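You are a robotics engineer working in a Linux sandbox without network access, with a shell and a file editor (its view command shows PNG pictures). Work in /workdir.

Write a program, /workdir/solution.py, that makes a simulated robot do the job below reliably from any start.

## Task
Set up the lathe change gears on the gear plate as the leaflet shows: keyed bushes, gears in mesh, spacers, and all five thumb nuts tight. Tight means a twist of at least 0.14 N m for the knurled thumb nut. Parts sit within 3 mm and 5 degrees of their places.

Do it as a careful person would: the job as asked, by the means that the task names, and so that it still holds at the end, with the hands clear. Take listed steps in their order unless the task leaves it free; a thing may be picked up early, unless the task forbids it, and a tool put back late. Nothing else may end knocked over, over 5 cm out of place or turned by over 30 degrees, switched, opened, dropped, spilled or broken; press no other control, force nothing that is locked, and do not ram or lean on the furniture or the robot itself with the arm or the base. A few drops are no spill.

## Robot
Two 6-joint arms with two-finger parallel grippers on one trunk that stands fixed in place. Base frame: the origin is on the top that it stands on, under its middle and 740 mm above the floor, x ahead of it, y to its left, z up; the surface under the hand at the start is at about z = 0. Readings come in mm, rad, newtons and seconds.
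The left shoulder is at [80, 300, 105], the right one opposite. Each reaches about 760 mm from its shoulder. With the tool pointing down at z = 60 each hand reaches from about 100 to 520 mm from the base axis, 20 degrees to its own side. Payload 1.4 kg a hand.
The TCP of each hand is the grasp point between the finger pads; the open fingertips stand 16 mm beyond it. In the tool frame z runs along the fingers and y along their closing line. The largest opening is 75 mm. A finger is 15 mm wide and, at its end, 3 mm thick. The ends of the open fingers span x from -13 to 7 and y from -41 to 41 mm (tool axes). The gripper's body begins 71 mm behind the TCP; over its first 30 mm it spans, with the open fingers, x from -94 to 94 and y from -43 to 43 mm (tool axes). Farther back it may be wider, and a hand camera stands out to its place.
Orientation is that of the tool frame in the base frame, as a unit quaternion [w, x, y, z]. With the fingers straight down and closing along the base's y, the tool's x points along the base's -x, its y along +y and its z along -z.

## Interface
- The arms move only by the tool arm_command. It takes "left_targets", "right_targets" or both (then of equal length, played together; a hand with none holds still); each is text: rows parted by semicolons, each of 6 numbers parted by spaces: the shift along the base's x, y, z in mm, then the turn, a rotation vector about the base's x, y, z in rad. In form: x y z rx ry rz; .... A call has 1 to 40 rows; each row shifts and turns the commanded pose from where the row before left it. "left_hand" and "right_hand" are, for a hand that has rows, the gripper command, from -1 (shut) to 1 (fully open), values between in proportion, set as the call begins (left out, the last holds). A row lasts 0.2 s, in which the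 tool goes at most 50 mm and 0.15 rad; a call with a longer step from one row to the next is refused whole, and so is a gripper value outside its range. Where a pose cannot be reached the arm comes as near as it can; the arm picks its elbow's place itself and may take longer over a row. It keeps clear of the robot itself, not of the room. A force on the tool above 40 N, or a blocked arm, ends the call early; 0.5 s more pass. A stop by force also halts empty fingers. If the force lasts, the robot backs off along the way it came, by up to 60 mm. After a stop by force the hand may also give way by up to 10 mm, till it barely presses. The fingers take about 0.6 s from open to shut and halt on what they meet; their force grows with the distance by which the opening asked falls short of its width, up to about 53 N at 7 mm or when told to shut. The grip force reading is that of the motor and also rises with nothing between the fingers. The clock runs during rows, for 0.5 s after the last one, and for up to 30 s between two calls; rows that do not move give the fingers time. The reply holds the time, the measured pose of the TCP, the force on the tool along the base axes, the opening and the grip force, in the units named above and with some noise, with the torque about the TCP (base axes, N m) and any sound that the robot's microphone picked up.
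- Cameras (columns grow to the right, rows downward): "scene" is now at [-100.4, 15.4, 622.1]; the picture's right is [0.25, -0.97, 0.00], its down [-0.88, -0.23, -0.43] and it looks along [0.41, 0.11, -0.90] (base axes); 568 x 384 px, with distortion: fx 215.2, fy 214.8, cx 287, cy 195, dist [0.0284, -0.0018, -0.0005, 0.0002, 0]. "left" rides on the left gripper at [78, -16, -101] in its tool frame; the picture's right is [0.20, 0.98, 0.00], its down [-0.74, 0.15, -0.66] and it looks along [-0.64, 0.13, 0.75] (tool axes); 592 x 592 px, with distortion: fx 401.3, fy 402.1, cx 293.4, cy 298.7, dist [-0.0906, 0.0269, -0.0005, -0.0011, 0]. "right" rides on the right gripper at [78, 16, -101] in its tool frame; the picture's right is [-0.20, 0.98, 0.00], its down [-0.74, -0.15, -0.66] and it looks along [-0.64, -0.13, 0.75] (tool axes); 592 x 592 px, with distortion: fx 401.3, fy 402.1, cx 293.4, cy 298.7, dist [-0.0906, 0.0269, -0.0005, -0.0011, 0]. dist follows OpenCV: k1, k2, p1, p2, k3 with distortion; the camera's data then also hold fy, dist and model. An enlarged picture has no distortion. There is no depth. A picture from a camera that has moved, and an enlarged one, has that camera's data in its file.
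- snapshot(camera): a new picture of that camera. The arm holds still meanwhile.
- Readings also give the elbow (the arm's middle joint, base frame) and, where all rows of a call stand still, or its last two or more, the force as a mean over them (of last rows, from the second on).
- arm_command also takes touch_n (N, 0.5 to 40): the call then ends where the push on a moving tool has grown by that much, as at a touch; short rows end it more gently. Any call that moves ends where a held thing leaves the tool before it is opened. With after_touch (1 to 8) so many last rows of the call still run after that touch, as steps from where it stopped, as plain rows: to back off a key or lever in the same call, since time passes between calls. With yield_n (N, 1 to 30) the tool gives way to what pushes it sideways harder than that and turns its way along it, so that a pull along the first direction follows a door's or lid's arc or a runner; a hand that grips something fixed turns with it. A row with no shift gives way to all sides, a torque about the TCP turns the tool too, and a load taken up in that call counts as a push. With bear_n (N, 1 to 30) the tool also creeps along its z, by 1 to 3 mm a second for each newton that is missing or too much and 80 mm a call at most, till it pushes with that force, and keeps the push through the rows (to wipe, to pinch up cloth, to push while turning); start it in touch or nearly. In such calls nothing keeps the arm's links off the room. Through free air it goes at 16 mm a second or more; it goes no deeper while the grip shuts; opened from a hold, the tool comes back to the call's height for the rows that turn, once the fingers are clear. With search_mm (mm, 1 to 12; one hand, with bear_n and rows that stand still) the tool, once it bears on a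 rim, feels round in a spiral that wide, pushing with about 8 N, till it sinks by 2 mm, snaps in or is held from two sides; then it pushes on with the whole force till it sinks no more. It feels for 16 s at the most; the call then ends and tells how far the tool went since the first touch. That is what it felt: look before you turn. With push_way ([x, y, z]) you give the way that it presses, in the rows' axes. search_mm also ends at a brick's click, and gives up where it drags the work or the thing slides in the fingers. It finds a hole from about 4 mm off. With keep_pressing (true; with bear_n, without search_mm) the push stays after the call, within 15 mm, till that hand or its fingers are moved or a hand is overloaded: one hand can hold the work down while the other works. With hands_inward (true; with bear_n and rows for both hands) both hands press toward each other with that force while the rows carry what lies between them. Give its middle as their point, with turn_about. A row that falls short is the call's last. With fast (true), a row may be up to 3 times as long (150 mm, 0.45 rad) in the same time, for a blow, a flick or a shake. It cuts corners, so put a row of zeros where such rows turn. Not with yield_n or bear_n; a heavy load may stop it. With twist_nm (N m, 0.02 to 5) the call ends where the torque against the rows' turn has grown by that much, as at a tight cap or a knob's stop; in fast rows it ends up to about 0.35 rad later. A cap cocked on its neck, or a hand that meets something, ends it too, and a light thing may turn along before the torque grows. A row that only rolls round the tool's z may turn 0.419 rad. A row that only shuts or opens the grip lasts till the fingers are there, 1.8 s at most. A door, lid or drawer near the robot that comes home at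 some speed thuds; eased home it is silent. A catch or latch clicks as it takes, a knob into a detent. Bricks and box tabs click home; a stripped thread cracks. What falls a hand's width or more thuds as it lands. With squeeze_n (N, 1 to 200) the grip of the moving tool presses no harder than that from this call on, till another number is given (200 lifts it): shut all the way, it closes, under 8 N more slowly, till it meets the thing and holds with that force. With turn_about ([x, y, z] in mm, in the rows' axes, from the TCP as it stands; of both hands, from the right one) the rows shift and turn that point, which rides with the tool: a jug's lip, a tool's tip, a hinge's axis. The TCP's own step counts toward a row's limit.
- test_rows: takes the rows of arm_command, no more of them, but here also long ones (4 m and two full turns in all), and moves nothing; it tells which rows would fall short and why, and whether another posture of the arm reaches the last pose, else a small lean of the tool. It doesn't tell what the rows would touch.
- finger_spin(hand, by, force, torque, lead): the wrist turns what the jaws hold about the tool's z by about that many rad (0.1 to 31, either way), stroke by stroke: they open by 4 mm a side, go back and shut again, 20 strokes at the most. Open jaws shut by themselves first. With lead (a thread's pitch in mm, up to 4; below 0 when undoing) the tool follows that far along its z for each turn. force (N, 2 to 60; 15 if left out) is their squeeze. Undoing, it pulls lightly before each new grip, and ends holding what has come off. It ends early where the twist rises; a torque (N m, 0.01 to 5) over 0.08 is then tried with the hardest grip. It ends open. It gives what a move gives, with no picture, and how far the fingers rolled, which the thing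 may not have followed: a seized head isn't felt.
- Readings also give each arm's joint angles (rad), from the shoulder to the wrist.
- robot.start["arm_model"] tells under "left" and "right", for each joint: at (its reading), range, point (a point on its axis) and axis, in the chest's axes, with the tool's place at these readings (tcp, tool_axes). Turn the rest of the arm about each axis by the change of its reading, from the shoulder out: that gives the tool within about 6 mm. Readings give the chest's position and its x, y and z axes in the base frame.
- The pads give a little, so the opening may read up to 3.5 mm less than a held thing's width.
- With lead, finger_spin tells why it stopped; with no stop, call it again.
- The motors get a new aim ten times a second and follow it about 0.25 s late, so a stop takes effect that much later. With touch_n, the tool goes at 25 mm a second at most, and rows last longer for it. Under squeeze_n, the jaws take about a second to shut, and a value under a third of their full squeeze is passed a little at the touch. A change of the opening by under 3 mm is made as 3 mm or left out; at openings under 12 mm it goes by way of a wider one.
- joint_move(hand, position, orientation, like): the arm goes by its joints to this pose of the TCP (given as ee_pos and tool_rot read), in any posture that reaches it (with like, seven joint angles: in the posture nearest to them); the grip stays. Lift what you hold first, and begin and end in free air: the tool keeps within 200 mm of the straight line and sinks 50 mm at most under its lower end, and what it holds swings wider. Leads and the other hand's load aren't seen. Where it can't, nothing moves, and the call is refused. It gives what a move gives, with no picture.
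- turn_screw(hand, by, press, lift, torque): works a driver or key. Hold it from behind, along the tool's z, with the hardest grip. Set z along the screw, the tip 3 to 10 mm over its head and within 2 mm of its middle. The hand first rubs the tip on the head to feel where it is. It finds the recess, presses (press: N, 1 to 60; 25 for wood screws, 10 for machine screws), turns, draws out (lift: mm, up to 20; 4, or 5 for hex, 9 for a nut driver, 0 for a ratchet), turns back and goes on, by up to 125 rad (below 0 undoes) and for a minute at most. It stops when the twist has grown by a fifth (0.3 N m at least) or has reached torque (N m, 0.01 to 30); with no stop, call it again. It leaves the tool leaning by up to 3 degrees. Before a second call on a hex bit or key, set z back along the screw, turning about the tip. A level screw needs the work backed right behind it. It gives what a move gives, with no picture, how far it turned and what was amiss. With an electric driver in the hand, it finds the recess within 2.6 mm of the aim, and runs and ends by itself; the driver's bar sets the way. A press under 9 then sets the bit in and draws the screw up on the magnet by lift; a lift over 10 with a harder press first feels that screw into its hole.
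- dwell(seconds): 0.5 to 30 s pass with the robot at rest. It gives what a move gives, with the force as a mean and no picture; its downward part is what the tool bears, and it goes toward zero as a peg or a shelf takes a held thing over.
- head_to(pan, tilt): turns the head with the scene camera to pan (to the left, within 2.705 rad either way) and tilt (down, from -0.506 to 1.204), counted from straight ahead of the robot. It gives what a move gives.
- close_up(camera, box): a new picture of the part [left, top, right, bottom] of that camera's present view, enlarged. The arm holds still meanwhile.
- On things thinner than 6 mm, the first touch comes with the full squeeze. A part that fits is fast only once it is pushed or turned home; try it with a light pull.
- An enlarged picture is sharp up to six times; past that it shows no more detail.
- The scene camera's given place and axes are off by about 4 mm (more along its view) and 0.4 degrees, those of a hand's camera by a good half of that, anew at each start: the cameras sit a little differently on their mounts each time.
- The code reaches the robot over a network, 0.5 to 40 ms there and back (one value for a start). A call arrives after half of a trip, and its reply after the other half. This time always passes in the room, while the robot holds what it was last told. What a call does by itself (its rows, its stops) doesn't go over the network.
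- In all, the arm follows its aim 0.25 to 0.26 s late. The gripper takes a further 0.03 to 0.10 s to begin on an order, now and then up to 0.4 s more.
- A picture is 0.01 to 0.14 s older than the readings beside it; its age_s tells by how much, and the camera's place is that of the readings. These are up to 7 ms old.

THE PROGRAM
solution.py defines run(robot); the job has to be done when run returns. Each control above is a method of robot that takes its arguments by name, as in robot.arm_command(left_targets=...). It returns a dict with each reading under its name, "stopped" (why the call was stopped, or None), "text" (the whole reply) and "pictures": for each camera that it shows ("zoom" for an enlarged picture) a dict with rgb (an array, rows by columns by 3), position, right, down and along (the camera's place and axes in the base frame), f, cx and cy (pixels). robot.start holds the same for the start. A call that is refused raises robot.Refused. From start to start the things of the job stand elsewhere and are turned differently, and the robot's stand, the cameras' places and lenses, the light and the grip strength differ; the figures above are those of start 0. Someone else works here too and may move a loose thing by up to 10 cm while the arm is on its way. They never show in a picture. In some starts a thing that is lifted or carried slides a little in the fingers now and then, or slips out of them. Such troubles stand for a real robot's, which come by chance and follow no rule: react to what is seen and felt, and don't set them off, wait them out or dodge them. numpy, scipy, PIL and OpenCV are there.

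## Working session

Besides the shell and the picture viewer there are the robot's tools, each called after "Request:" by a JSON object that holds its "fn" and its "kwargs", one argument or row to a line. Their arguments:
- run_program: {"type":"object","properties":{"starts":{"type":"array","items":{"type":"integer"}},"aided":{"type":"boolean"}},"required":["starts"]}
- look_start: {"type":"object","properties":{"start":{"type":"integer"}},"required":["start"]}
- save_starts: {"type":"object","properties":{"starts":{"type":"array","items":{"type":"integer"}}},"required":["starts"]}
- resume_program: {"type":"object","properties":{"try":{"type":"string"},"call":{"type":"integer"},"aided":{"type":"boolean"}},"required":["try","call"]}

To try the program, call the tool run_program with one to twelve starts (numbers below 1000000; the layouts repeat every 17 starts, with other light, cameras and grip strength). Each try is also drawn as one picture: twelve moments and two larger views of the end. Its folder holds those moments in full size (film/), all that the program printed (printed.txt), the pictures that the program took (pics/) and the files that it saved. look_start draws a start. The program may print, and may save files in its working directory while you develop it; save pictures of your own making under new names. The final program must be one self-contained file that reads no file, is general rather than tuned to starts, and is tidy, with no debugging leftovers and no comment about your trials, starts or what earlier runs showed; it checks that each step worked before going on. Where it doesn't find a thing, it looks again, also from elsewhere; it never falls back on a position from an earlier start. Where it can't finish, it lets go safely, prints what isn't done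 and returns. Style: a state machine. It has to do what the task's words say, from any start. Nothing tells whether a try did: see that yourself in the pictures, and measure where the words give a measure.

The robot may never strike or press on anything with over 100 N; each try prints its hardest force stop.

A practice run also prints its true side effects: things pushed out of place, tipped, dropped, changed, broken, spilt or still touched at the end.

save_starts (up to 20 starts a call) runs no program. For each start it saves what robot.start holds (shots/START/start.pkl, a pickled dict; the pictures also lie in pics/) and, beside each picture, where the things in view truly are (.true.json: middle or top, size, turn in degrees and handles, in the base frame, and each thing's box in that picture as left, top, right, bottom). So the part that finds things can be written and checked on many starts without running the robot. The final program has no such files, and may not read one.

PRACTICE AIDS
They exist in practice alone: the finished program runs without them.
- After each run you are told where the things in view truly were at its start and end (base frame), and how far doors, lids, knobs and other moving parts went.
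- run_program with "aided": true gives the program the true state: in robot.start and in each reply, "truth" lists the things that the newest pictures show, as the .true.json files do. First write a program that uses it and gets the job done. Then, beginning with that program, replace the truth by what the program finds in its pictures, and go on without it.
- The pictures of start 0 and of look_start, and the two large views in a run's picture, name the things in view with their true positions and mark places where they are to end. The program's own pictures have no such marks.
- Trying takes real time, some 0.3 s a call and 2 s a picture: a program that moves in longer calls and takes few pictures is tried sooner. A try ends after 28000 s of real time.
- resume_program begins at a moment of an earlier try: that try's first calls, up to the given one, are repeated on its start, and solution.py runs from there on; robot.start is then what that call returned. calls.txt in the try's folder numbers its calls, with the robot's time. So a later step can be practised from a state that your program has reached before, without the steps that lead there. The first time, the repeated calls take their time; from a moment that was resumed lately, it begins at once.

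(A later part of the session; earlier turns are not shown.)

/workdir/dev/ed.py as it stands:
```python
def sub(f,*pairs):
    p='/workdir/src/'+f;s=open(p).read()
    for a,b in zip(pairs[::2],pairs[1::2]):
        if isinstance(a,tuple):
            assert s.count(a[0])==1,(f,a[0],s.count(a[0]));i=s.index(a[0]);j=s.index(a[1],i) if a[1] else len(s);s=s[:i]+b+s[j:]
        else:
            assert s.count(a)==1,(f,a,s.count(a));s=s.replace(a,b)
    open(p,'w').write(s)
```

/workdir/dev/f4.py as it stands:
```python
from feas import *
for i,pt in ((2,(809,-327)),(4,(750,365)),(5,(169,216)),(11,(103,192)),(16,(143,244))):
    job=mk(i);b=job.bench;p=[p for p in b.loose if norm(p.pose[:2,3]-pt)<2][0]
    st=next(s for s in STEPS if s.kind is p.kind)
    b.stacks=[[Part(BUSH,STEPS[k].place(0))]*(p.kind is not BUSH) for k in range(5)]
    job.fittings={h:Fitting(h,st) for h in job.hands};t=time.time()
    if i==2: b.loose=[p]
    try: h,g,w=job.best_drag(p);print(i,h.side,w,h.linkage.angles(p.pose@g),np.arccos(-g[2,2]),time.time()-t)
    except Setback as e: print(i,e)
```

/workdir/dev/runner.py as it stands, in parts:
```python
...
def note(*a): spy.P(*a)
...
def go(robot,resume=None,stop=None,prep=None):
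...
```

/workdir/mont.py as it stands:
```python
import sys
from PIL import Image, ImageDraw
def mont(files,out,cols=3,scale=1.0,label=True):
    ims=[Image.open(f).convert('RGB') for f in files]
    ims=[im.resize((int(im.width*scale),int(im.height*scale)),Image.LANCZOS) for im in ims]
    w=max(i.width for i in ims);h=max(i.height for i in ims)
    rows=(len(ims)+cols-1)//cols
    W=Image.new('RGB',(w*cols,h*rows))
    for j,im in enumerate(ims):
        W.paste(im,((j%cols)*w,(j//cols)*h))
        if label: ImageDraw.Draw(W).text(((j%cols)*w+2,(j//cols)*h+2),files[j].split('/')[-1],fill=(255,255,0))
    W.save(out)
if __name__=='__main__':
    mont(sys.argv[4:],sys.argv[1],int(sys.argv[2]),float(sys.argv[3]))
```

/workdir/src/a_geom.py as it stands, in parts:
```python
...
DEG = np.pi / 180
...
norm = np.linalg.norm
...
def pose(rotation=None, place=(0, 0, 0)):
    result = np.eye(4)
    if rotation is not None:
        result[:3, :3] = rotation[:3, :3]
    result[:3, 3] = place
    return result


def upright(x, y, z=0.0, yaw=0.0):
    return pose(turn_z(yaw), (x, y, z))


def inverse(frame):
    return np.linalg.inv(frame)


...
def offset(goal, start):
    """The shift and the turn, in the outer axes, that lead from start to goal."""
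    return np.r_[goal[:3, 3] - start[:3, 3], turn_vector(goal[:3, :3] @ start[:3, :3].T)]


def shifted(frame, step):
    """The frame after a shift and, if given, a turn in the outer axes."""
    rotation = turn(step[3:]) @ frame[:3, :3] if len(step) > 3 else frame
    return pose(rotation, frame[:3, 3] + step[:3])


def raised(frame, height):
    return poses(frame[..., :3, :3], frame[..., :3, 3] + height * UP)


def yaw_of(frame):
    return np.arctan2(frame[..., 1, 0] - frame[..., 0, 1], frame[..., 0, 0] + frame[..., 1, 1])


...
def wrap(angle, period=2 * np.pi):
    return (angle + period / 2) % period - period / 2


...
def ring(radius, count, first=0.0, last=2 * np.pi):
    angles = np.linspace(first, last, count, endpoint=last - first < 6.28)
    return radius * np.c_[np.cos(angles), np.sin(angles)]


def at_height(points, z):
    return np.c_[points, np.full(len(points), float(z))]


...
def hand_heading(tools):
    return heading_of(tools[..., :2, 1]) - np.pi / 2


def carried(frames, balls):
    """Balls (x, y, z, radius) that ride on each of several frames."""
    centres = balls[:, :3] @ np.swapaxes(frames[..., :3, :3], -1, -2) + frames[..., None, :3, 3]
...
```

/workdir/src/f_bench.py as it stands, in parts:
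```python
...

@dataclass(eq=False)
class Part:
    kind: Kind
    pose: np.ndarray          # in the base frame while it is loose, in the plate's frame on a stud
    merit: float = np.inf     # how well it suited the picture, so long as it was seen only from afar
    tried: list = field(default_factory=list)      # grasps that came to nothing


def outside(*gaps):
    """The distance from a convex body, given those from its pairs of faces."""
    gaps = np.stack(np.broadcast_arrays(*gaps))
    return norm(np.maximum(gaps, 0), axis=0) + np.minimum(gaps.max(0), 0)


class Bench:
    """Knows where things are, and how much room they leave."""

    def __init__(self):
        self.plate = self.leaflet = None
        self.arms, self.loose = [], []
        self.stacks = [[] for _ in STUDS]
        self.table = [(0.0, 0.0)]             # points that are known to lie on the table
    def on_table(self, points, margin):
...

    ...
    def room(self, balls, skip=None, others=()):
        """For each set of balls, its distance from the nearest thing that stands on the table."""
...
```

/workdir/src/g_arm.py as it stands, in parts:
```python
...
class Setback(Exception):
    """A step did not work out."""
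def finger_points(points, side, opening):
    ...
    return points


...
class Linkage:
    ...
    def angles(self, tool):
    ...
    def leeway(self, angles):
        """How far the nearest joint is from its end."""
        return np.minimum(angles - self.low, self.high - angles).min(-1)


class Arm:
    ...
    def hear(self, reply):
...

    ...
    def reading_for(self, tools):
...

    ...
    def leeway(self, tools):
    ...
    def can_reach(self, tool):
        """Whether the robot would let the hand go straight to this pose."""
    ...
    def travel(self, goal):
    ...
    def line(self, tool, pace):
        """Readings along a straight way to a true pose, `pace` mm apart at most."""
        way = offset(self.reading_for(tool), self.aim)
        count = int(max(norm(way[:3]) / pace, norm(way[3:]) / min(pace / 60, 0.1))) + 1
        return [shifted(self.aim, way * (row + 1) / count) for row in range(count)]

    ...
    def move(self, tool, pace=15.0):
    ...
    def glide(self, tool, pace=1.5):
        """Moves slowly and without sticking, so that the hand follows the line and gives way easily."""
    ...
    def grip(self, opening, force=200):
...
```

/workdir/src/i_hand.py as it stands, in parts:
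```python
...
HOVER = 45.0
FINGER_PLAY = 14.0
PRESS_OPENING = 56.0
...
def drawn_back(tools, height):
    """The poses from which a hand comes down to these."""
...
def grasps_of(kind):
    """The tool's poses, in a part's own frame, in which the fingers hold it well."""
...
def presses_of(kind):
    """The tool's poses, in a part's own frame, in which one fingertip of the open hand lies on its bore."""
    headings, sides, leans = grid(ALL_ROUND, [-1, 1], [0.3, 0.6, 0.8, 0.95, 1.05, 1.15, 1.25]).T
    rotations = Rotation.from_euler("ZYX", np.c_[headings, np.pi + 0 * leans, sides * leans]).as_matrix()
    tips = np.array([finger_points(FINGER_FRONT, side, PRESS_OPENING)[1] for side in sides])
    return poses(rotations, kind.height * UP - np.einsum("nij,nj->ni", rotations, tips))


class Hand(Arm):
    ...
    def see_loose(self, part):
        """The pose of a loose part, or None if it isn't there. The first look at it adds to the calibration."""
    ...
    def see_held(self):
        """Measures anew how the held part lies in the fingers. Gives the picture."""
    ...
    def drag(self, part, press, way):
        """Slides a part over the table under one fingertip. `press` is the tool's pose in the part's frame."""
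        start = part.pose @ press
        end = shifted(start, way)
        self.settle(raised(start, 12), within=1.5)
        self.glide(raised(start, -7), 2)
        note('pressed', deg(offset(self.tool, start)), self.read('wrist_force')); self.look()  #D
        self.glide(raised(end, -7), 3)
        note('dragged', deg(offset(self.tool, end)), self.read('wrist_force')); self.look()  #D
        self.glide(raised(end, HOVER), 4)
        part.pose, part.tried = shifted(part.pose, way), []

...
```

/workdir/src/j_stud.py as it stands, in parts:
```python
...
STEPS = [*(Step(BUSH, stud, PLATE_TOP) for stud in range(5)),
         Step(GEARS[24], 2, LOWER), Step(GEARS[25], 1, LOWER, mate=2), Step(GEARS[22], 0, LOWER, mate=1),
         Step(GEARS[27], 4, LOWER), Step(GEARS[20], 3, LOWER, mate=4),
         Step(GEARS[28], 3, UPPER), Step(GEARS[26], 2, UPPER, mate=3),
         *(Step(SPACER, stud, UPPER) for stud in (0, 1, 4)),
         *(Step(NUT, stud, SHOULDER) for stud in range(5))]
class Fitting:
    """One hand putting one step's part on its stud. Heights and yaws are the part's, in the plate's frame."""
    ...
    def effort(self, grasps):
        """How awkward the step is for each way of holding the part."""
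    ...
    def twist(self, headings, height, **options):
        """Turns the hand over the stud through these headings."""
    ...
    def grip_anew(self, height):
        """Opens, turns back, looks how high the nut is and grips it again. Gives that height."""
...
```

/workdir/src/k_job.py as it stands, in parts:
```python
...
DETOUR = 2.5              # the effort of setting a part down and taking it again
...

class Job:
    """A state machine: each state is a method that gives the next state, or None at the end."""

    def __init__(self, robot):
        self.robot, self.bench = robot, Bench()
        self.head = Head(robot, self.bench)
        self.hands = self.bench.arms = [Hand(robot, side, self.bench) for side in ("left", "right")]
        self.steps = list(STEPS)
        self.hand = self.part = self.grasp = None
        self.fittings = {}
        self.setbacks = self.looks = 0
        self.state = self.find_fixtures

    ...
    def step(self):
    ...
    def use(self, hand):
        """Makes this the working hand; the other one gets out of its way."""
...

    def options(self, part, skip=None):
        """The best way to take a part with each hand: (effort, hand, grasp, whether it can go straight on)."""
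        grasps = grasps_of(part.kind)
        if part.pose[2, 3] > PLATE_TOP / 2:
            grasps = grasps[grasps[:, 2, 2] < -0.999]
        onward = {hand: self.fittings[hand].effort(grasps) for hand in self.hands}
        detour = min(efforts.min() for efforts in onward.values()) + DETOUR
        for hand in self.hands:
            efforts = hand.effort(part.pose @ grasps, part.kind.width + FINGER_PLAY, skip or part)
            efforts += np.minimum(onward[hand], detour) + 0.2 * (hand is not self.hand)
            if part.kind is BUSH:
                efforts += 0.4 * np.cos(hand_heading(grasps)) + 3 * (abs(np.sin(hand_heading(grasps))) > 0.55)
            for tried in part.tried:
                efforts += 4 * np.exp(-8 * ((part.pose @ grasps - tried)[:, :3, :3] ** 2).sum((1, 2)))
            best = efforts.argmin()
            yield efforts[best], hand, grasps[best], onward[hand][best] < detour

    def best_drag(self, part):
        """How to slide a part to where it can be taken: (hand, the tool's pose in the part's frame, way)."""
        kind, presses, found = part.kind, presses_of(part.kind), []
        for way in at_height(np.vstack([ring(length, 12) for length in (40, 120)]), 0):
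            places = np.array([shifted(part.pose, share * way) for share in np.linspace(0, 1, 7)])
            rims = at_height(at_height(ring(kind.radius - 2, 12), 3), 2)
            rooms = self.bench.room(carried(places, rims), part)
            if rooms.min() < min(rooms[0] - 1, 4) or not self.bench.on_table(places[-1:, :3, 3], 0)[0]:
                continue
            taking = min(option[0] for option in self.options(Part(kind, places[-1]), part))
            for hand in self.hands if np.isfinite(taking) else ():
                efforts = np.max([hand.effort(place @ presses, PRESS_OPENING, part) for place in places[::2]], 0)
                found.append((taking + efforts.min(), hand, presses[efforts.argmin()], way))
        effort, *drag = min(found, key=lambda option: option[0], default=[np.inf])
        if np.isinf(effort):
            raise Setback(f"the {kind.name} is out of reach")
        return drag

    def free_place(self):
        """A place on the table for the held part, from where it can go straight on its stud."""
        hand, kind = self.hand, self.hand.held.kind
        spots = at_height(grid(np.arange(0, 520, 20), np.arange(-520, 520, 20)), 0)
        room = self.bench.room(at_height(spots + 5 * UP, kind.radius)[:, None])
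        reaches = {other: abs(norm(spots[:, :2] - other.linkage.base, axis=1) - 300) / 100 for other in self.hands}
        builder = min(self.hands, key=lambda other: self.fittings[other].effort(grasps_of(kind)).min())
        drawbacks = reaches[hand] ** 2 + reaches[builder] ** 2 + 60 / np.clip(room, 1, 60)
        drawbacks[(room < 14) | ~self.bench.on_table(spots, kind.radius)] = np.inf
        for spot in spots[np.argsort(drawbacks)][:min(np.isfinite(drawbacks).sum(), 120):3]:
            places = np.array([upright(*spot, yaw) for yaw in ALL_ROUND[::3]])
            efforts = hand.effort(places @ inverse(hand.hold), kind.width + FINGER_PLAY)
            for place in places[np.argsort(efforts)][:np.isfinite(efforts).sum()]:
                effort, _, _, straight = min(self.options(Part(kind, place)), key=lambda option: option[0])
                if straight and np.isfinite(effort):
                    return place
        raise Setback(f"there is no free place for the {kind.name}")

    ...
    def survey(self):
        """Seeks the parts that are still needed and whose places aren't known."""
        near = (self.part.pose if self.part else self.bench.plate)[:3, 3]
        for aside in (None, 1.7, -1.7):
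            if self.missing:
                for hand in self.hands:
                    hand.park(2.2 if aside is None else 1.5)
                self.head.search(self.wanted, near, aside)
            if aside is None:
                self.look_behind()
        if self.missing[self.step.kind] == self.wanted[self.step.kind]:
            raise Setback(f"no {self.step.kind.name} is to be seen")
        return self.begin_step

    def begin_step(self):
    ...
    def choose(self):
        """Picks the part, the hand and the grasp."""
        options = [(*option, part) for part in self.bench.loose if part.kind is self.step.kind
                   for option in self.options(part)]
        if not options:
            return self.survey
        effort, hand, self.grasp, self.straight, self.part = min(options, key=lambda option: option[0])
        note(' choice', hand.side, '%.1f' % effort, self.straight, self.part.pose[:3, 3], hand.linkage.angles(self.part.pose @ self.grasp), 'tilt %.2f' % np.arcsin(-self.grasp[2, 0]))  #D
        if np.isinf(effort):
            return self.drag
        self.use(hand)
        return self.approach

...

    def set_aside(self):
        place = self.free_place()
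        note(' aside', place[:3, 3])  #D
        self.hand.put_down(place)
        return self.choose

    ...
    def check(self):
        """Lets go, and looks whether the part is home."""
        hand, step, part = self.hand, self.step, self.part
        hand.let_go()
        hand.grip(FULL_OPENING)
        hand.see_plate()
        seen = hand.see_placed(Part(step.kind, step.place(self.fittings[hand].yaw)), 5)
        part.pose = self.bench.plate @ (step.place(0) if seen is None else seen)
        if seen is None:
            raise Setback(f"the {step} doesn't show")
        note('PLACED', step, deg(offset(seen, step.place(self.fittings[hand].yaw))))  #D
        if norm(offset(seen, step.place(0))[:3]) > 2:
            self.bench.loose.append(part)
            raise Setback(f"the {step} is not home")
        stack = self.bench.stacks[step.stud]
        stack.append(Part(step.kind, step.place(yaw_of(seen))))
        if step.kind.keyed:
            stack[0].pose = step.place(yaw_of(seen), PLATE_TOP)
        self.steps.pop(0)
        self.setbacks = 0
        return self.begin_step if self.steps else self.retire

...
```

```bash
cd /workdir && for s in 19 21 22 28; do grep -A30 "== drag\|  drag" runs/021_start$s/log.txt | grep "drag\|pressed\|see " | sed 's/  */ /g' | cut -c1-150; done; f=""; for s in 19 21 22 28; do f="$f $(ls runs/021_start$s/pics/*_{left,right}.png 2>/dev/null | sort | tail -2)"; done; python3 mont.py tmp/m.png 4 0.6 $f
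```

```text
[44 33s] drag right [-120. 0. 0.] [-0.03 1.24 0.6 0.06 0.26 -1.66]
[58 62s] see spacer sh 0.95 lk 0.83 key 1.99 159 [ -5.5 -5.39 3.57 -0.34 -0.86 -44.63]
[60 69s] pressed [ 0.44 -1.01 -0.17 -0.09 -0.75 -0.29] [0.7, 0.9, -0.3]
[63 78s] dragged [-0.79 0.06 -9.81 -0.09 0.16 -0.18] [1.5, -0.5, 0.4]
[68 88s] see spacer sh 0.35 lk 0.18 key -0.08 153 [-12.89 10.18 29.31 -3.67 -2.72 2.53]
[51 37s] drag left [-120. 0. 0.] [ 0.17 1.11 0.62 0.47 -0.01 -1.57]
[65 65s] see gear 22 sh 0.95 lk 0.70 key 0.89 370 [-7.98 -0.86 0.75 0.37 0.28 0.41]
[67 72s] pressed [ 1.52 -0.21 0.29 0.1 -0.85 0.21] [6.0, 1.8, 1.2]
[70 82s] dragged [ 0.36 0.08 -8.56 -0.13 0.01 0.09] [1.4, 0.5, -1.1]
[75 91s] see gear 22 sh 0.11 lk 0.04 key 0.40 342 [ 16.08 -14.31 19.78 -0.76 2.15 -142.59]
[126 136s] drag left [ -60. -103.92 0. ] [-1.05 -0.58 2.39 1.1 0.19 0.9 ]
[130 149s] see spacer sh 0.93 lk 0.73 key 2.00 165 [-1.27 -2.67 2.28 -0.37 0.13 -1.33]
[132 156s] pressed [ 0.51 0.19 -1.14 0.02 -0.29 -0.01] [-2.1, 1.7, 8.6]
[135 166s] dragged [ 0.58 0.7 -7.43 -0.02 -0.14 0.17] [-0.2, 1.6, -0.9]
[140 174s] see spacer sh 0.04 lk 0.05 key 0.10 153 [ 5.66 -16.51 -2.78 0.15 -0. 71.94]
[66 57s] drag left [ 34.64 -20. 0. ] [-0.8 -0.53 2.3 1.25 -0.27 -0.42]
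[69 65s] see keyed bush sh 0.90 lk 0.84 key 0.88 288 [-2.32 -3.13 0.42 -0.76 -0.17 1.91]
[71 72s] pressed [-0.54 0.23 -0.78 -0.11 0.13 0.13] [-0.7, 2.5, 8.1]
[73 76s] dragged [-1.2 0.63 -8.14 0.3 0.26 0.07] [-0.9, -0.2, 0.1]
[78 84s] see keyed bush sh 0.36 lk 0.16 key 0.18 320 [-18.16 8.94 -15.75 2.81 1. 2.38]
```

View /workdir/tmp/m.png

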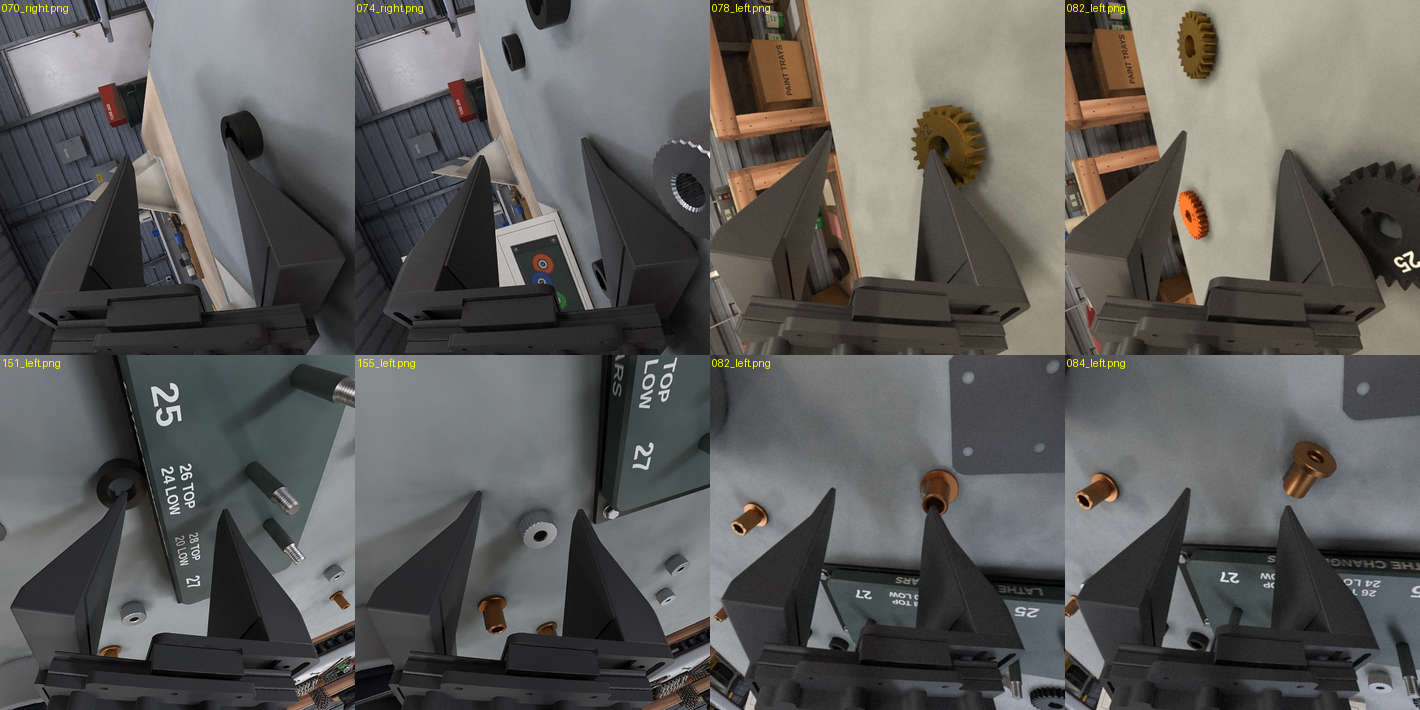

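```bash
cd /workdir/dev && python3 - <<'E'
from ed import sub
sub('i_hand.py','[0.3, 0.6, 0.8, 0.95, 1.05, 1.15, 1.25]','np.r_[0.3, 0.5, np.arange(0.7, 1.26, 0.05)]',
'''    tips = np.array([finger_points(FINGER_FRONT, side, PRESS_OPENING)[1] for side in sides])
''','''    tips = np.c_[-1.5 + 0 * sides, sides * (PRESS_OPENING / 2 + 1.5), FINGERTIP - 2 + 0 * sides]
''',
'''        self.glide(raised(end, -7), 3)
''','''        self.move(raised(start, -12), 3)
        self.move(raised(end, -12), 3)
''')
sub('k_job.py','''for place in places[::2]], 0)
''','''for place in places[::2]], 0)
                efforts += 25 * presses[:, 2, 2]
''')
E
python3 f4.py
```

```text
2 right [-120.    0.    0.] [-0.05  1.37  0.21  0.47 -0.2   1.67] 1.1000000000000005 0.5454976558685303
4 left [-120.    0.    0.] [ 0.1   1.17  0.42  0.73  0.24 -1.79] 0.8499999999999999 1.2111752033233643
5 left [ -60.   -103.92    0.  ] [-1.01 -0.55  2.39  1.09  0.21  0.82] 0.3000000000000005 3.9598381519317627
11 right [ 34.64 -20.     0.  ] [1.38 0.37 1.73 0.25 0.06 1.51] 0.7999999999999998 3.1269683837890625
16 right [ 34.64 -20.     0.  ] [1.29 0.67 1.18 0.62 0.22 1.3 ] 0.6999999999999998 2.688352584838867
```

Request:
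{"fn": "run_program", "kwargs": {
  "starts": [19,21],
  "aided": true
}}

```text
start 19: the program ran to its end; ended at 68 s after 61 calls; force stops 0; side effects: none; picture: runs/022_start19/film.png
truly, at the start (base frame, mm): keyed bush middle [490.0, -434.0, 14.0], turned -59.0 degrees; change gear middle [140.0, 168.0, 6.0], turned -45.0 degrees; gear spacer middle [809.0, -327.0, 6.0], turned -53.0 degrees; keyed bush middle [521.0, -241.0, 14.0], turned -98.0 degrees; change gear middle [104.0, -27.0, 6.0], turned -13.0 degrees; gear spacer middle [723.0, -389.0, 6.0], turned -175.0 degrees; change gear middle [205.0, -208.0, 6.0], turned 7.0 degrees; change gear middle [146.0, -123.0, 6.0], turned -47.0 degrees; keyed bush middle [295.0, -248.0, 14.0], turned 142.0 degrees; change gear middle [10.0, 158.0, 6.0], turned 131.0 degrees; change gear middle [224.0, 45.0, 6.0], turned 40.0 degrees; keyed bush middle [649.0, -516.0, 14.0], turned 67.0 degrees; change gear middle [308.0, 198.0, 6.0], turned -141.0 degrees; gear spacer middle [634.0, -231.0, 6.0], turned 110.0 degrees; knurled thumb nut middle [383.0, -16.0, 8.0], turned -165.0 degrees; knurled thumb nut middle [622.0, -376.0, 8.0], turned 17.0 degrees
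truly, at the end (base frame, mm): gear spacer middle [809.0, -327.0, 6.0], turned -53.0 degrees; keyed bush middle [521.0, -241.0, 14.0], turned -98.0 degrees; keyed bush middle [372.0, -505.0, 14.0], turned -91.0 degrees; change gear middle [205.0, -208.0, 6.0], turned 7.0 degrees; change gear middle [146.0, -123.0, 6.0], turned -47.0 degrees; keyed bush middle [295.0, -248.0, 14.0], turned 142.0 degrees; change gear middle [224.0, 45.0, 6.0], turned 40.0 degrees; change gear middle [308.0, 198.0, 6.0], turned -141.0 degrees; gear spacer middle [634.0, -231.0, 6.0], turned 110.0 degrees; knurled thumb nut middle [383.0, -16.0, 8.0], turned -165.0 degrees; knurled thumb nut middle [622.0, -376.0, 8.0], turned 17.0 degrees; knurled thumb nut middle [443.0, -44.0, 8.0], turned 174.0 degrees; knurled thumb nut middle [559.0, -146.0, 8.0], turned -65.0 degrees; knurled thumb nut middle [477.0, -301.0, 8.0], turned 15.0 degrees; gear train leaflet middle [619.0, 34.0, 133.0], turned -36.0 degrees
Setback: something is in the way of the right hand
halted at recover spacer on stud 1

start 21: the program ran to its end; ended at 61 s after 66 calls; force stops 0; side effects: none; picture: runs/022_start21/film.png
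truly, at the start (base frame, mm): keyed bush middle [51.0, 60.0, 14.0], turned -170.0 degrees; change gear middle [750.0, 365.0, 6.0], turned 174.0 degrees; gear spacer middle [164.0, 196.0, 6.0], turned -114.0 degrees; keyed bush middle [366.0, 74.0, 14.0], turned 146.0 degrees; change gear middle [570.0, 353.0, 6.0], turned -3.0 degrees; gear spacer middle [409.0, 137.0, 6.0], turned 98.0 degrees; keyed bush middle [195.0, 273.0, 14.0], turned 60.0 degrees; change gear middle [620.0, 185.0, 6.0], turned -100.0 degrees; change gear middle [300.0, 323.0, 6.0], turned 77.0 degrees; keyed bush middle [203.0, 11.0, 14.0], turned -152.0 degrees; change gear middle [429.0, 532.0, 6.0], turned -111.0 degrees; change gear middle [372.0, 403.0, 6.0], turned 3.0 degrees; keyed bush middle [178.0, 74.0, 14.0], turned -23.0 degrees; change gear middle [692.0, 533.0, 6.0], turned 54.0 degrees; gear spacer middle [146.0, -199.0, 6.0], turned -14.0 degrees; knurled thumb nut middle [17.0, -80.0, 8.0], turned -108.0 degrees
truly, at the end (base frame, mm): change gear middle [750.0, 365.0, 6.0], turned 174.0 degrees; gear spacer middle [164.0, 196.0, 6.0], turned -114.0 degrees; keyed bush middle [366.0, 74.0, 14.0], turned 146.0 degrees; change gear middle [570.0, 353.0, 6.0], turned -3.0 degrees; gear spacer middle [409.0, 137.0, 6.0], turned 98.0 degrees; keyed bush middle [195.0, 273.0, 14.0], turned 60.0 degrees; change gear middle [620.0, 185.0, 6.0], turned -100.0 degrees; change gear middle [300.0, 323.0, 6.0], turned 77.0 degrees; keyed bush middle [203.0, 11.0, 14.0], turned -152.0 degrees; change gear middle [429.0, 532.0, 6.0], turned -111.0 degrees; change gear middle [372.0, 403.0, 6.0], turned 3.0 degrees; keyed bush middle [178.0, 74.0, 14.0], turned -23.0 degrees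; change gear middle [692.0, 533.0, 6.0], turned 54.0 degrees; knurled thumb nut middle [143.0, 249.0, 8.0], turned -110.0 degrees
Setback: row 3 steps farther than a row can; nothing moved
halted at recover gear 22 on stud 1
```

```bash
cd /workdir && for s in 19 21; do grep -A60 "== drag\|  drag" runs/022_start$s/log.txt | grep "drag\|pressed\|see \|choice\|SET\|!" | sed 's/  */ /g' | cut -c1-150; done; f=""; for s in 19 21; do f="$f $(ls runs/022_start$s/pics/*_{left,right}.png 2>/dev/null | sort | tail -2)"; done; python3 mont.py tmp/m.png 4 0.6 $f
```

```text
[44 30s] drag right [-120. 0. 0.] [-0.04 1.33 0.34 0.33 0.24 -1.68]
[58 59s] see spacer sh 0.96 lk 0.83 key 2.00 164 [-5.08 -5.99 3.23 -0.48 -0.57 1.12]
[61 68s] SETBACK something is in the way of the right hand
[51 32s] drag left [-120. 0. 0.] [ 0.1 1.22 0.33 0.77 0.24 -1.79]
[65 61s] see gear 22 sh 0.97 lk 0.76 key 1.88 365 [-6.19 0.08 1.16 0.38 0.19 0.6 ]
[66 61s] SETBACK row 3 steps farther than a row can; nothing moved
```

```bash
cd /workdir/dev && python3 - <<'E'
from ed import sub
sub('g_arm.py','''        """How far the nearest joint is from its end."""
        return np.minimum(angles - self.low, self.high - angles).min(-1)''','''        """How far the nearest joint is from its end. A nearly straight elbow has little reach left to give."""
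        return np.minimum((angles - self.low) * (1, 1, 0.35, 1, 1, 1), self.high - angles).min(-1)''',
'''        way = offset(self.reading_for(tool), self.aim)
''','''        if self.leeway(tool) < min(0, self.linkage.leeway(self.linkage.angles(self.aim))):
            raise Setback(f"the {self.side} arm doesn't reach that far")
        way = offset(self.reading_for(tool), self.aim)
''')
sub('k_job.py','''class Job:''','''@dataclass
class Plan:
    """A way to get hold of a loose part."""
    effort: float
    hand: Hand
    part: Part
    grasp: np.ndarray         # the tool's pose in the part's frame
    opening: float
    straight: bool = False    # whether the part can go on its stud as it will be held
    way: np.ndarray = None    # how far the part is slid over the table, instead of being lifted

    @property
    def tool(self):
        return self.part.pose @ self.grasp


def best_of(plans):
    return min((plan for plan in plans if np.isfinite(plan.effort)), key=lambda plan: plan.effort, default=None)


class Job:''',
"self.hand = self.part = self.grasp = None","self.hand = self.plan = None",
("    def options(self, part, skip=None):","    def free_place"),'''    def takings(self, part, skip=None):
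        """Each hand's best plan to grip a part."""
        grasps, opening = grasps_of(part.kind), part.kind.width + FINGER_PLAY
        if part.pose[2, 3] > PLATE_TOP / 2:
            grasps = grasps[grasps[:, 2, 2] < -0.999]
        onward = {hand: self.fittings[hand].effort(grasps) for hand in self.hands}
        detour = min(efforts.min() for efforts in onward.values()) + DETOUR
        for hand in self.hands:
            efforts = hand.effort(part.pose @ grasps, opening, skip or part) + part.misgivings(grasps)
            efforts += np.minimum(onward[hand], detour) + 0.2 * (hand is not self.hand)
            if part.kind is BUSH:
                efforts += 0.4 * np.cos(hand_heading(grasps)) + 3 * (abs(np.sin(hand_heading(grasps))) > 0.55)
            best = efforts.argmin()
            yield Plan(efforts[best], hand, part, grasps[best], opening, onward[hand][best] < detour)

    def drags(self, part):
        """Plans to slide a part to where it can be gripped. The steeper the finger, the better it hooks."""
        kind, presses = part.kind, presses_of(part.kind)
        rim = at_height(at_height(ring(kind.radius - 2, 12), 3), 2)
        for way in at_height(np.vstack([ring(length, 12) for length in (40, 120)]), 0):
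            places = np.array([shifted(part.pose, share * way) for share in np.linspace(0, 1, 7)])
            rooms = self.bench.room(carried(places, rim), part)
            clear = rooms.min() >= min(rooms[0] - 1, 4) and self.bench.on_table(places[-1:, :3, 3], 0)[0]
            if clear and (taking := best_of(self.takings(Part(kind, places[-1]), part))):
                for hand in self.hands:
                    efforts = np.max([hand.effort(place @ presses, PRESS_OPENING, part) for place in places[::2]], 0)
                    efforts += taking.effort + part.misgivings(presses) + 25 * (1 + presses[:, 2, 2])
                    yield Plan(efforts.min(), hand, part, presses[efforts.argmin()], PRESS_OPENING, way=way)

''',
'''                effort, _, _, straight = min(self.options(Part(kind, place)), key=lambda option: option[0])
                if straight and np.isfinite(effort):
''','''                plan = best_of(self.takings(Part(kind, place)))
                if plan and plan.straight:
''',
"(self.part.pose if self.part else","(self.plan.part.pose if self.plan else",
("        options = [(*option, part)","    def set_aside"),'''        parts = [part for part in self.bench.loose if part.kind is self.step.kind]
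        if not parts:
            return self.survey
        self.plan = (best_of(plan for part in parts for plan in self.takings(part))
                     or best_of(plan for part in parts for plan in self.drags(part)))
        if not self.plan:
            raise Setback(f"no {self.step.kind.name} is within reach")
        p = self.plan; note(' choice', p.hand.side, '%.1f' % p.effort, p.straight, p.way, p.part.pose[:3, 3], p.hand.linkage.angles(p.tool), 'tilt %.2f' % np.arccos(-p.grasp[2, 2]))  #D
        self.use(self.plan.hand)
        return self.approach

    def approach(self):
        """Goes above the part and looks how it really lies."""
        hand, plan, part = self.hand, self.plan, self.plan.part
        part.tried.append(plan.tool)
        hand.travel(drawn_back(plan.tool, HOVER))
        hand.grip(plan.opening)
        place = hand.see_loose(part)
        if place is None:
            return self.forget
        change = offset(place, part.pose)
        part.pose = upright(*place[:3, 3], yaw_of(place))
        self.looks += 1
        if self.looks > 12:
            raise Setback(f"there is no good way to take the {part.kind.name}")
        if (norm(change[:2]) > 6 or abs(change[5]) > 6 * DEG
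                or np.isinf(hand.effort(plan.tool[None], plan.opening, part)[0])):
            part.tried.pop()
            return self.choose
        if not hand.can_reach(plan.tool):
            return self.choose
        return self.take if plan.way is None else self.drag

    def drag(self):
        self.hand.drag(self.plan.part, self.plan.grasp, self.plan.way)
        return self.choose

    def forget(self):
        self.bench.loose.remove(self.plan.part)
        raise Setback(f"the {self.step.kind.name} is not where it was")

    def take(self):
        if not self.hand.take(self.plan.part, self.plan.grasp):
            return self.forget
        self.hand.see_held()
        fits = np.isfinite(self.fittings[self.hand].effort(inverse(self.hand.hold)[None])[0])
        return self.put_on if self.plan.straight and fits else self.set_aside

''',
"self.hand, self.step, self.part\n","self.hand, self.step, self.plan.part\n")
sub('f_bench.py','''# grasps that came to nothing
''','''# the tool's poses in attempts that came to nothing

    def misgivings(self, grasps):
        """How much speaks against each grasp because one like it has failed."""
        return sum(4 * np.exp(-8 * ((self.pose @ grasps - tool)[:, :3, :3] ** 2).sum((1, 2))) for tool in self.tried)
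''')
E
cd .. && cat > solution.py <<'E'
import sys; sys.path[:0]=['/workdir/dev']
import runner,pickle
from runner import *
import j_stud
T=np.array([(809,-327),(750,365)])
def tighten(self,heading,last,height,friction):
    hand=self.hand
    for k in range(2):
        for angle in np.arange(heading, max(last,heading-1.6), -0.1):
            self.twist(np.array([angle - 0.05, angle - 0.1]), height - 1);a=self.torque
            hand.hear(hand.robot.dwell(seconds=.5))
            note('  tighten %.2f %.2f tq %.2f %.2f' % (angle-.1-heading,wrap(hand_heading(self.hand.tool) - heading),a, self.torque))
        self.grip_anew(height);heading=self.headings[0]
    return True
j_stud.Fitting.tighten=tighten
def run(robot):
    S={}
    def hook(j):
        n=j.state.__name__
        if n=='begin_step' and not S:
            b=j.bench;p=min(b.loose,key=lambda p:norm(T-p.pose[:2,3],axis=1).min());S['p']=p
            if norm(T-p.pose[:2,3],axis=1).min()>30: j.steps=[STEPS[-1]];S['n']=1;return
            j.steps=[next(s for s in STEPS if s.kind is p.kind)]
            b.stacks=[[Part(BUSH,STEPS[k].place(0))]*(p.kind is not BUSH) for k in range(5)]
            for q in b.loose:
                if q is not p and q.kind is p.kind: q.kind=NUT
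            j.begin_step();j.state=j.choose
        return n=='put_on' and not S.get('n') or j.setbacks>=1 or S.get('a') and n=='take' or (n=='set_aside' and not S.get('n') and S.update(a=1))
    runner.go(robot,stop=hook)
E
```

```text
(no output)
```

Request:
{"fn": "run_program", "kwargs": {
  "starts": [19,21,17],
  "aided": true
}}

```text
start 19: the program ran to its end; ended at 95 s after 74 calls; force stops 0; side effects: none; picture: runs/023_start19/film.png
truly, at the start (base frame, mm): keyed bush middle [490.0, -434.0, 14.0], turned -59.0 degrees; change gear middle [140.0, 168.0, 6.0], turned -45.0 degrees; gear spacer middle [809.0, -327.0, 6.0], turned -53.0 degrees; keyed bush middle [521.0, -241.0, 14.0], turned -98.0 degrees; change gear middle [104.0, -27.0, 6.0], turned -13.0 degrees; gear spacer middle [723.0, -389.0, 6.0], turned -175.0 degrees; change gear middle [205.0, -208.0, 6.0], turned 7.0 degrees; change gear middle [146.0, -123.0, 6.0], turned -47.0 degrees; keyed bush middle [295.0, -248.0, 14.0], turned 142.0 degrees; change gear middle [10.0, 158.0, 6.0], turned 131.0 degrees; change gear middle [224.0, 45.0, 6.0], turned 40.0 degrees; keyed bush middle [649.0, -516.0, 14.0], turned 67.0 degrees; change gear middle [308.0, 198.0, 6.0], turned -141.0 degrees; gear spacer middle [634.0, -231.0, 6.0], turned 110.0 degrees; knurled thumb nut middle [383.0, -16.0, 8.0], turned -165.0 degrees; knurled thumb nut middle [622.0, -376.0, 8.0], turned 17.0 degrees
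truly, at the end (base frame, mm): gear spacer middle [732.0, -325.0, 6.0], turned -51.0 degrees; keyed bush middle [521.0, -241.0, 14.0], turned -98.0 degrees; gear spacer middle [723.0, -389.0, 6.0], turned -175.0 degrees; keyed bush middle [372.0, -505.0, 14.0], turned -91.0 degrees; change gear middle [205.0, -208.0, 6.0], turned 7.0 degrees; change gear middle [146.0, -123.0, 6.0], turned -47.0 degrees; keyed bush middle [295.0, -248.0, 14.0], turned 142.0 degrees; change gear middle [224.0, 45.0, 6.0], turned 40.0 degrees; change gear middle [308.0, 198.0, 6.0], turned -141.0 degrees; gear spacer middle [634.0, -231.0, 6.0], turned 110.0 degrees; knurled thumb nut middle [383.0, -16.0, 8.0], turned -165.0 degrees; knurled thumb nut middle [622.0, -376.0, 8.0], turned 17.0 degrees; knurled thumb nut middle [443.0, -44.0, 8.0], turned 174.0 degrees; knurled thumb nut middle [559.0, -146.0, 8.0], turned -65.0 degrees; knurled thumb nut middle [477.0, -301.0, 8.0], turned 15.0 degrees; gear train leaflet middle [619.0, 34.0, 133.0], turned -36.0 degrees
Setback: the spacer is not where it was
halted at recover spacer on stud 1

start 21: the program ran to its end; ended at 95 s after 80 calls; force stops 0; side effects: none; picture: runs/023_start21/film.png
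truly, at the start (base frame, mm): keyed bush middle [51.0, 60.0, 14.0], turned -170.0 degrees; change gear middle [750.0, 365.0, 6.0], turned 174.0 degrees; gear spacer middle [164.0, 196.0, 6.0], turned -114.0 degrees; keyed bush middle [366.0, 74.0, 14.0], turned 146.0 degrees; change gear middle [570.0, 353.0, 6.0], turned -3.0 degrees; gear spacer middle [409.0, 137.0, 6.0], turned 98.0 degrees; keyed bush middle [195.0, 273.0, 14.0], turned 60.0 degrees; change gear middle [620.0, 185.0, 6.0], turned -100.0 degrees; change gear middle [300.0, 323.0, 6.0], turned 77.0 degrees; keyed bush middle [203.0, 11.0, 14.0], turned -152.0 degrees; change gear middle [429.0, 532.0, 6.0], turned -111.0 degrees; change gear middle [372.0, 403.0, 6.0], turned 3.0 degrees; keyed bush middle [178.0, 74.0, 14.0], turned -23.0 degrees; change gear middle [692.0, 533.0, 6.0], turned 54.0 degrees; gear spacer middle [146.0, -199.0, 6.0], turned -14.0 degrees; knurled thumb nut middle [17.0, -80.0, 8.0], turned -108.0 degrees
truly, at the end (base frame, mm): change gear middle [680.0, 364.0, 6.0], turned 174.0 degrees; gear spacer middle [164.0, 196.0, 6.0], turned -114.0 degrees; keyed bush middle [366.0, 74.0, 14.0], turned 146.0 degrees; change gear middle [570.0, 353.0, 6.0], turned -3.0 degrees; gear spacer middle [409.0, 137.0, 6.0], turned 98.0 degrees; keyed bush middle [195.0, 273.0, 14.0], turned 60.0 degrees; change gear middle [620.0, 185.0, 6.0], turned -100.0 degrees; change gear middle [300.0, 323.0, 6.0], turned 77.0 degrees; keyed bush middle [203.0, 11.0, 14.0], turned -152.0 degrees; change gear middle [372.0, 403.0, 6.0], turned 3.0 degrees; keyed bush middle [178.0, 74.0, 14.0], turned -23.0 degrees; change gear middle [692.0, 533.0, 6.0], turned 54.0 degrees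; knurled thumb nut middle [143.0, 249.0, 8.0], turned -110.0 degrees
Setback: the gear 22 is not where it was
halted at recover gear 22 on stud 1

start 17: the program ran to its end; ended at 73 s after 73 calls; force stops 0; side effects: none; picture: runs/023_start17/film.png
truly, at the start (base frame, mm): keyed bush middle [294.0, -270.0, 14.0], turned -38.0 degrees; change gear middle [128.0, 513.0, 6.0], turned 17.0 degrees; gear spacer middle [378.0, -91.0, 6.0], turned 87.0 degrees; keyed bush middle [387.0, -207.0, 14.0], turned -148.0 degrees; change gear middle [441.0, 376.0, 6.0], turned 164.0 degrees; gear spacer middle [294.0, -90.0, 6.0], turned -117.0 degrees; keyed bush middle [444.0, 37.0, 14.0], turned -105.0 degrees; change gear middle [439.0, 157.0, 6.0], turned -119.0 degrees; change gear middle [256.0, 390.0, 6.0], turned -91.0 degrees; keyed bush middle [347.0, -283.0, 14.0], turned 150.0 degrees; change gear middle [321.0, 595.0, 6.0], turned -90.0 degrees; change gear middle [543.0, 391.0, 6.0], turned 28.0 degrees; keyed bush middle [460.0, -267.0, 14.0], turned 157.0 degrees; change gear middle [443.0, 542.0, 6.0], turned -8.0 degrees; gear spacer middle [412.0, -157.0, 6.0], turned 19.0 degrees; knurled thumb nut middle [139.0, -70.0, 8.0], turned -176.0 degrees
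truly, at the end (base frame, mm): change gear middle [128.0, 513.0, 6.0], turned 17.0 degrees; change gear middle [441.0, 376.0, 6.0], turned 164.0 degrees; keyed bush middle [444.0, 37.0, 14.0], turned -105.0 degrees; change gear middle [439.0, 157.0, 6.0], turned -119.0 degrees; change gear middle [256.0, 390.0, 6.0], turned -91.0 degrees; change gear middle [543.0, 391.0, 6.0], turned 28.0 degrees; change gear middle [443.0, 542.0, 6.0], turned -8.0 degrees; knurled thumb nut middle [422.0, 88.0, 8.0], turned 160.0 degrees; knurled thumb nut middle [146.0, 67.0, 8.0], turned -152.0 degrees
Setback: the thumb nut is not where it was
halted at recover thumb nut on stud 5
```

```bash
cd /workdir && for s in 19 21; do cat runs/023_start$s/log.txt | grep "drag\|pressed\|see \|choice\|SET\|!" | sed 's/  */ /g' | cut -c1-150; done; grep "tighten\|!" runs/023_start17/log.txt | sed 's/.*tighten//' | tr '\n' ';' | cut -c1-2500
```

```text
[44 32s] choice right 31.4 False [-120. 0. 0.] [ 811.83 -328.75 0. ] [-0.03 1.33 0.34 0.33 0.2 -1.66] tilt 1.15
[58 61s] see spacer sh 0.98 lk 0.82 key 2.07 162 [ -5.09 -5.87 2.73 -0.36 -0.75 -41.75]
[58 61s] choice right 31.0 False [-120. 0. 0.] [ 808.85 -329.41 0.07] [-0.04 1.3 0.4 0.31 0.27 -1.69] tilt 1.15
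[61 63s] see spacer sh 0.97 lk 0.87 key 2.02 158 [ 0.2 0.45 1.21 0.02 -0.44 0.18]
[62 63s] == drag spacer on stud 1 t89 c20 m165
[66 76s] pressed [ 0.68 0.74 -0.52 -0.22 -0.5 0.15] [-2.2, 0.1, 0.2]
[69 85s] dragged [ 1.94 0.16 -9.82 -0.09 -0.49 -0.06] [6.7, 0.5, -0.9]
[71 90s] choice right 9.3 False None [ 689.05 -328.96 1.28] [-0.05 1.02 0.61 0.79 0.03 -0.03] tilt 0.72
[74 95s] see spacer sh 0.31 lk 0.27 key 0.58 153 [-0.01 9.3 16.28 2.34 -5.05 -1.11]
[74 95s] SETBACK the spacer is not where it was
[51 36s] choice left 23.1 False [-120. 0. 0.] [753.9 368.4 0. ] [ 0.1 1.22 0.33 0.77 0.24 -1.79] tilt 0.85
[65 65s] see gear 22 sh 0.98 lk 0.77 key 1.98 368 [-6.32 -1.32 0.61 0.36 0.28 0.55]
[65 65s] choice left 24.0 False [-120. 0. 0.] [749.73 366.6 0.08] [ 0.1 1.11 0.58 0.58 0.26 -1.79] tilt 0.90
[68 69s] see gear 22 sh 0.96 lk 0.72 key 1.81 341 [-0.73 -2.98 0.61 0.3 0.01 -0.12]
[69 69s] == drag gear 22 on stud 1 t104 c24 m165
[71 76s] pressed [ 0.95 -0.73 -0. 0.16 -0.76 0.12] [-8.6, -0.7, 0.0]
[75 86s] dragged [ 6.3 -2.58 -8.19 0.15 -1.14 0.32] [4.8, 0.0, -0.8]
[77 90s] choice left 8.5 False None [629. 363.62 0.69] [ 0.1 0.85 0.88 0.82 0.05 -0.08] tilt 0.60
[80 95s] see gear 22 sh 0.18 lk 0.09 key 0.09 354 [ -0.3 -18.26 12.3 -3.13 -1.84 -1.37]
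[80 95s] SETBACK the gear 22 is not where it was
```

```bash
cd /workdir && sed -i 's/j.setbacks>=1/j.setbacks>=3/' solution.py && sed -i 's/for length in (40, 120)/for length in (40, 100)/' src/k_job.py
```

```text
(no output)
```

Request:
{"fn": "run_program", "kwargs": {
  "starts": [17],
  "aided": true
}}

```text
start 17: the program ran to its end; ended at 657 s after 364 calls; force stops 0; side effects: cg nut2 is still touched; cg nut4 is still touched; picture: runs/024_start17/film.png
truly, at the start (base frame, mm): keyed bush middle [294.0, -270.0, 14.0], turned -38.0 degrees; change gear middle [128.0, 513.0, 6.0], turned 17.0 degrees; gear spacer middle [378.0, -91.0, 6.0], turned 87.0 degrees; keyed bush middle [387.0, -207.0, 14.0], turned -148.0 degrees; change gear middle [441.0, 376.0, 6.0], turned 164.0 degrees; gear spacer middle [294.0, -90.0, 6.0], turned -117.0 degrees; keyed bush middle [444.0, 37.0, 14.0], turned -105.0 degrees; change gear middle [439.0, 157.0, 6.0], turned -119.0 degrees; change gear middle [256.0, 390.0, 6.0], turned -91.0 degrees; keyed bush middle [347.0, -283.0, 14.0], turned 150.0 degrees; change gear middle [321.0, 595.0, 6.0], turned -90.0 degrees; change gear middle [543.0, 391.0, 6.0], turned 28.0 degrees; keyed bush middle [460.0, -267.0, 14.0], turned 157.0 degrees; change gear middle [443.0, 542.0, 6.0], turned -8.0 degrees; gear spacer middle [412.0, -157.0, 6.0], turned 19.0 degrees; knurled thumb nut middle [139.0, -70.0, 8.0], turned -176.0 degrees
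truly, at the end (base frame, mm): change gear middle [128.0, 513.0, 6.0], turned 17.0 degrees; keyed bush middle [444.0, 37.0, 14.0], turned -105.0 degrees; change gear middle [439.0, 157.0, 6.0], turned -119.0 degrees; change gear middle [256.0, 390.0, 6.0], turned -91.0 degrees; knurled thumb nut middle [292.0, 69.0, 72.0], turned -56.0 degrees; knurled thumb nut middle [422.0, 88.0, 8.0], turned 160.0 degrees; knurled thumb nut middle [292.0, 70.0, 57.0], turned 16.0 degrees; gear train leaflet middle [618.0, 85.0, 133.0], turned -83.0 degrees
Setback: the left arm did not get through: stopped in row 4 (left hand): the held thing left the tool; the commanded pose is now the measured one
Setback: the thumb nut on stud 5 doesn't go down
Setback: the thumb nut on stud 5 doesn't go down
halted at recover thumb nut on stud 5
```

```bash
cd /workdir && grep "tighten\|!" runs/024_start17/log.txt | sed 's/.*tighten//' | tr '\n' ';' | cut -c1-2500
```

```text
[181 297s]    ! arm_command ['stopped in row 17 (left hand): the torque grew by the amount asked; the commanded pose is now the measured one'] stopped in row 17 (left hand): the torque grew by the amount asked; the commanded pose is now the measured one; -0.10 -0.04 tq 0.26 0.25; -0.20 -0.14 tq 0.33 0.31; -0.30 -0.20 tq 0.60 0.58; -0.40 -0.32 tq 0.43 0.46; -0.50 -0.44 tq 0.30 0.29; -0.60 -0.55 tq 0.19 0.26; -0.70 -0.60 tq 0.74 0.67; -0.80 -0.66 tq 1.03 1.03; -0.90 -0.77 tq 0.94 0.88; -1.00 -0.89 tq 0.73 0.77; -1.10 -1.05 tq 0.25 0.25; -1.20 -1.15 tq 0.37 0.24; -1.30 -1.24 tq 0.46 0.42; -1.40 -1.33 tq 0.54 0.50; -1.50 -1.47 tq 0.07 0.05;[212 328s]    ! arm_command ['stopped in row 4 (left hand): the held thing left the tool; the commanded pose is now the measured one'] stopped in row 4 (left hand): the held thing left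 the tool; the commanded pose is now the measured one;
```

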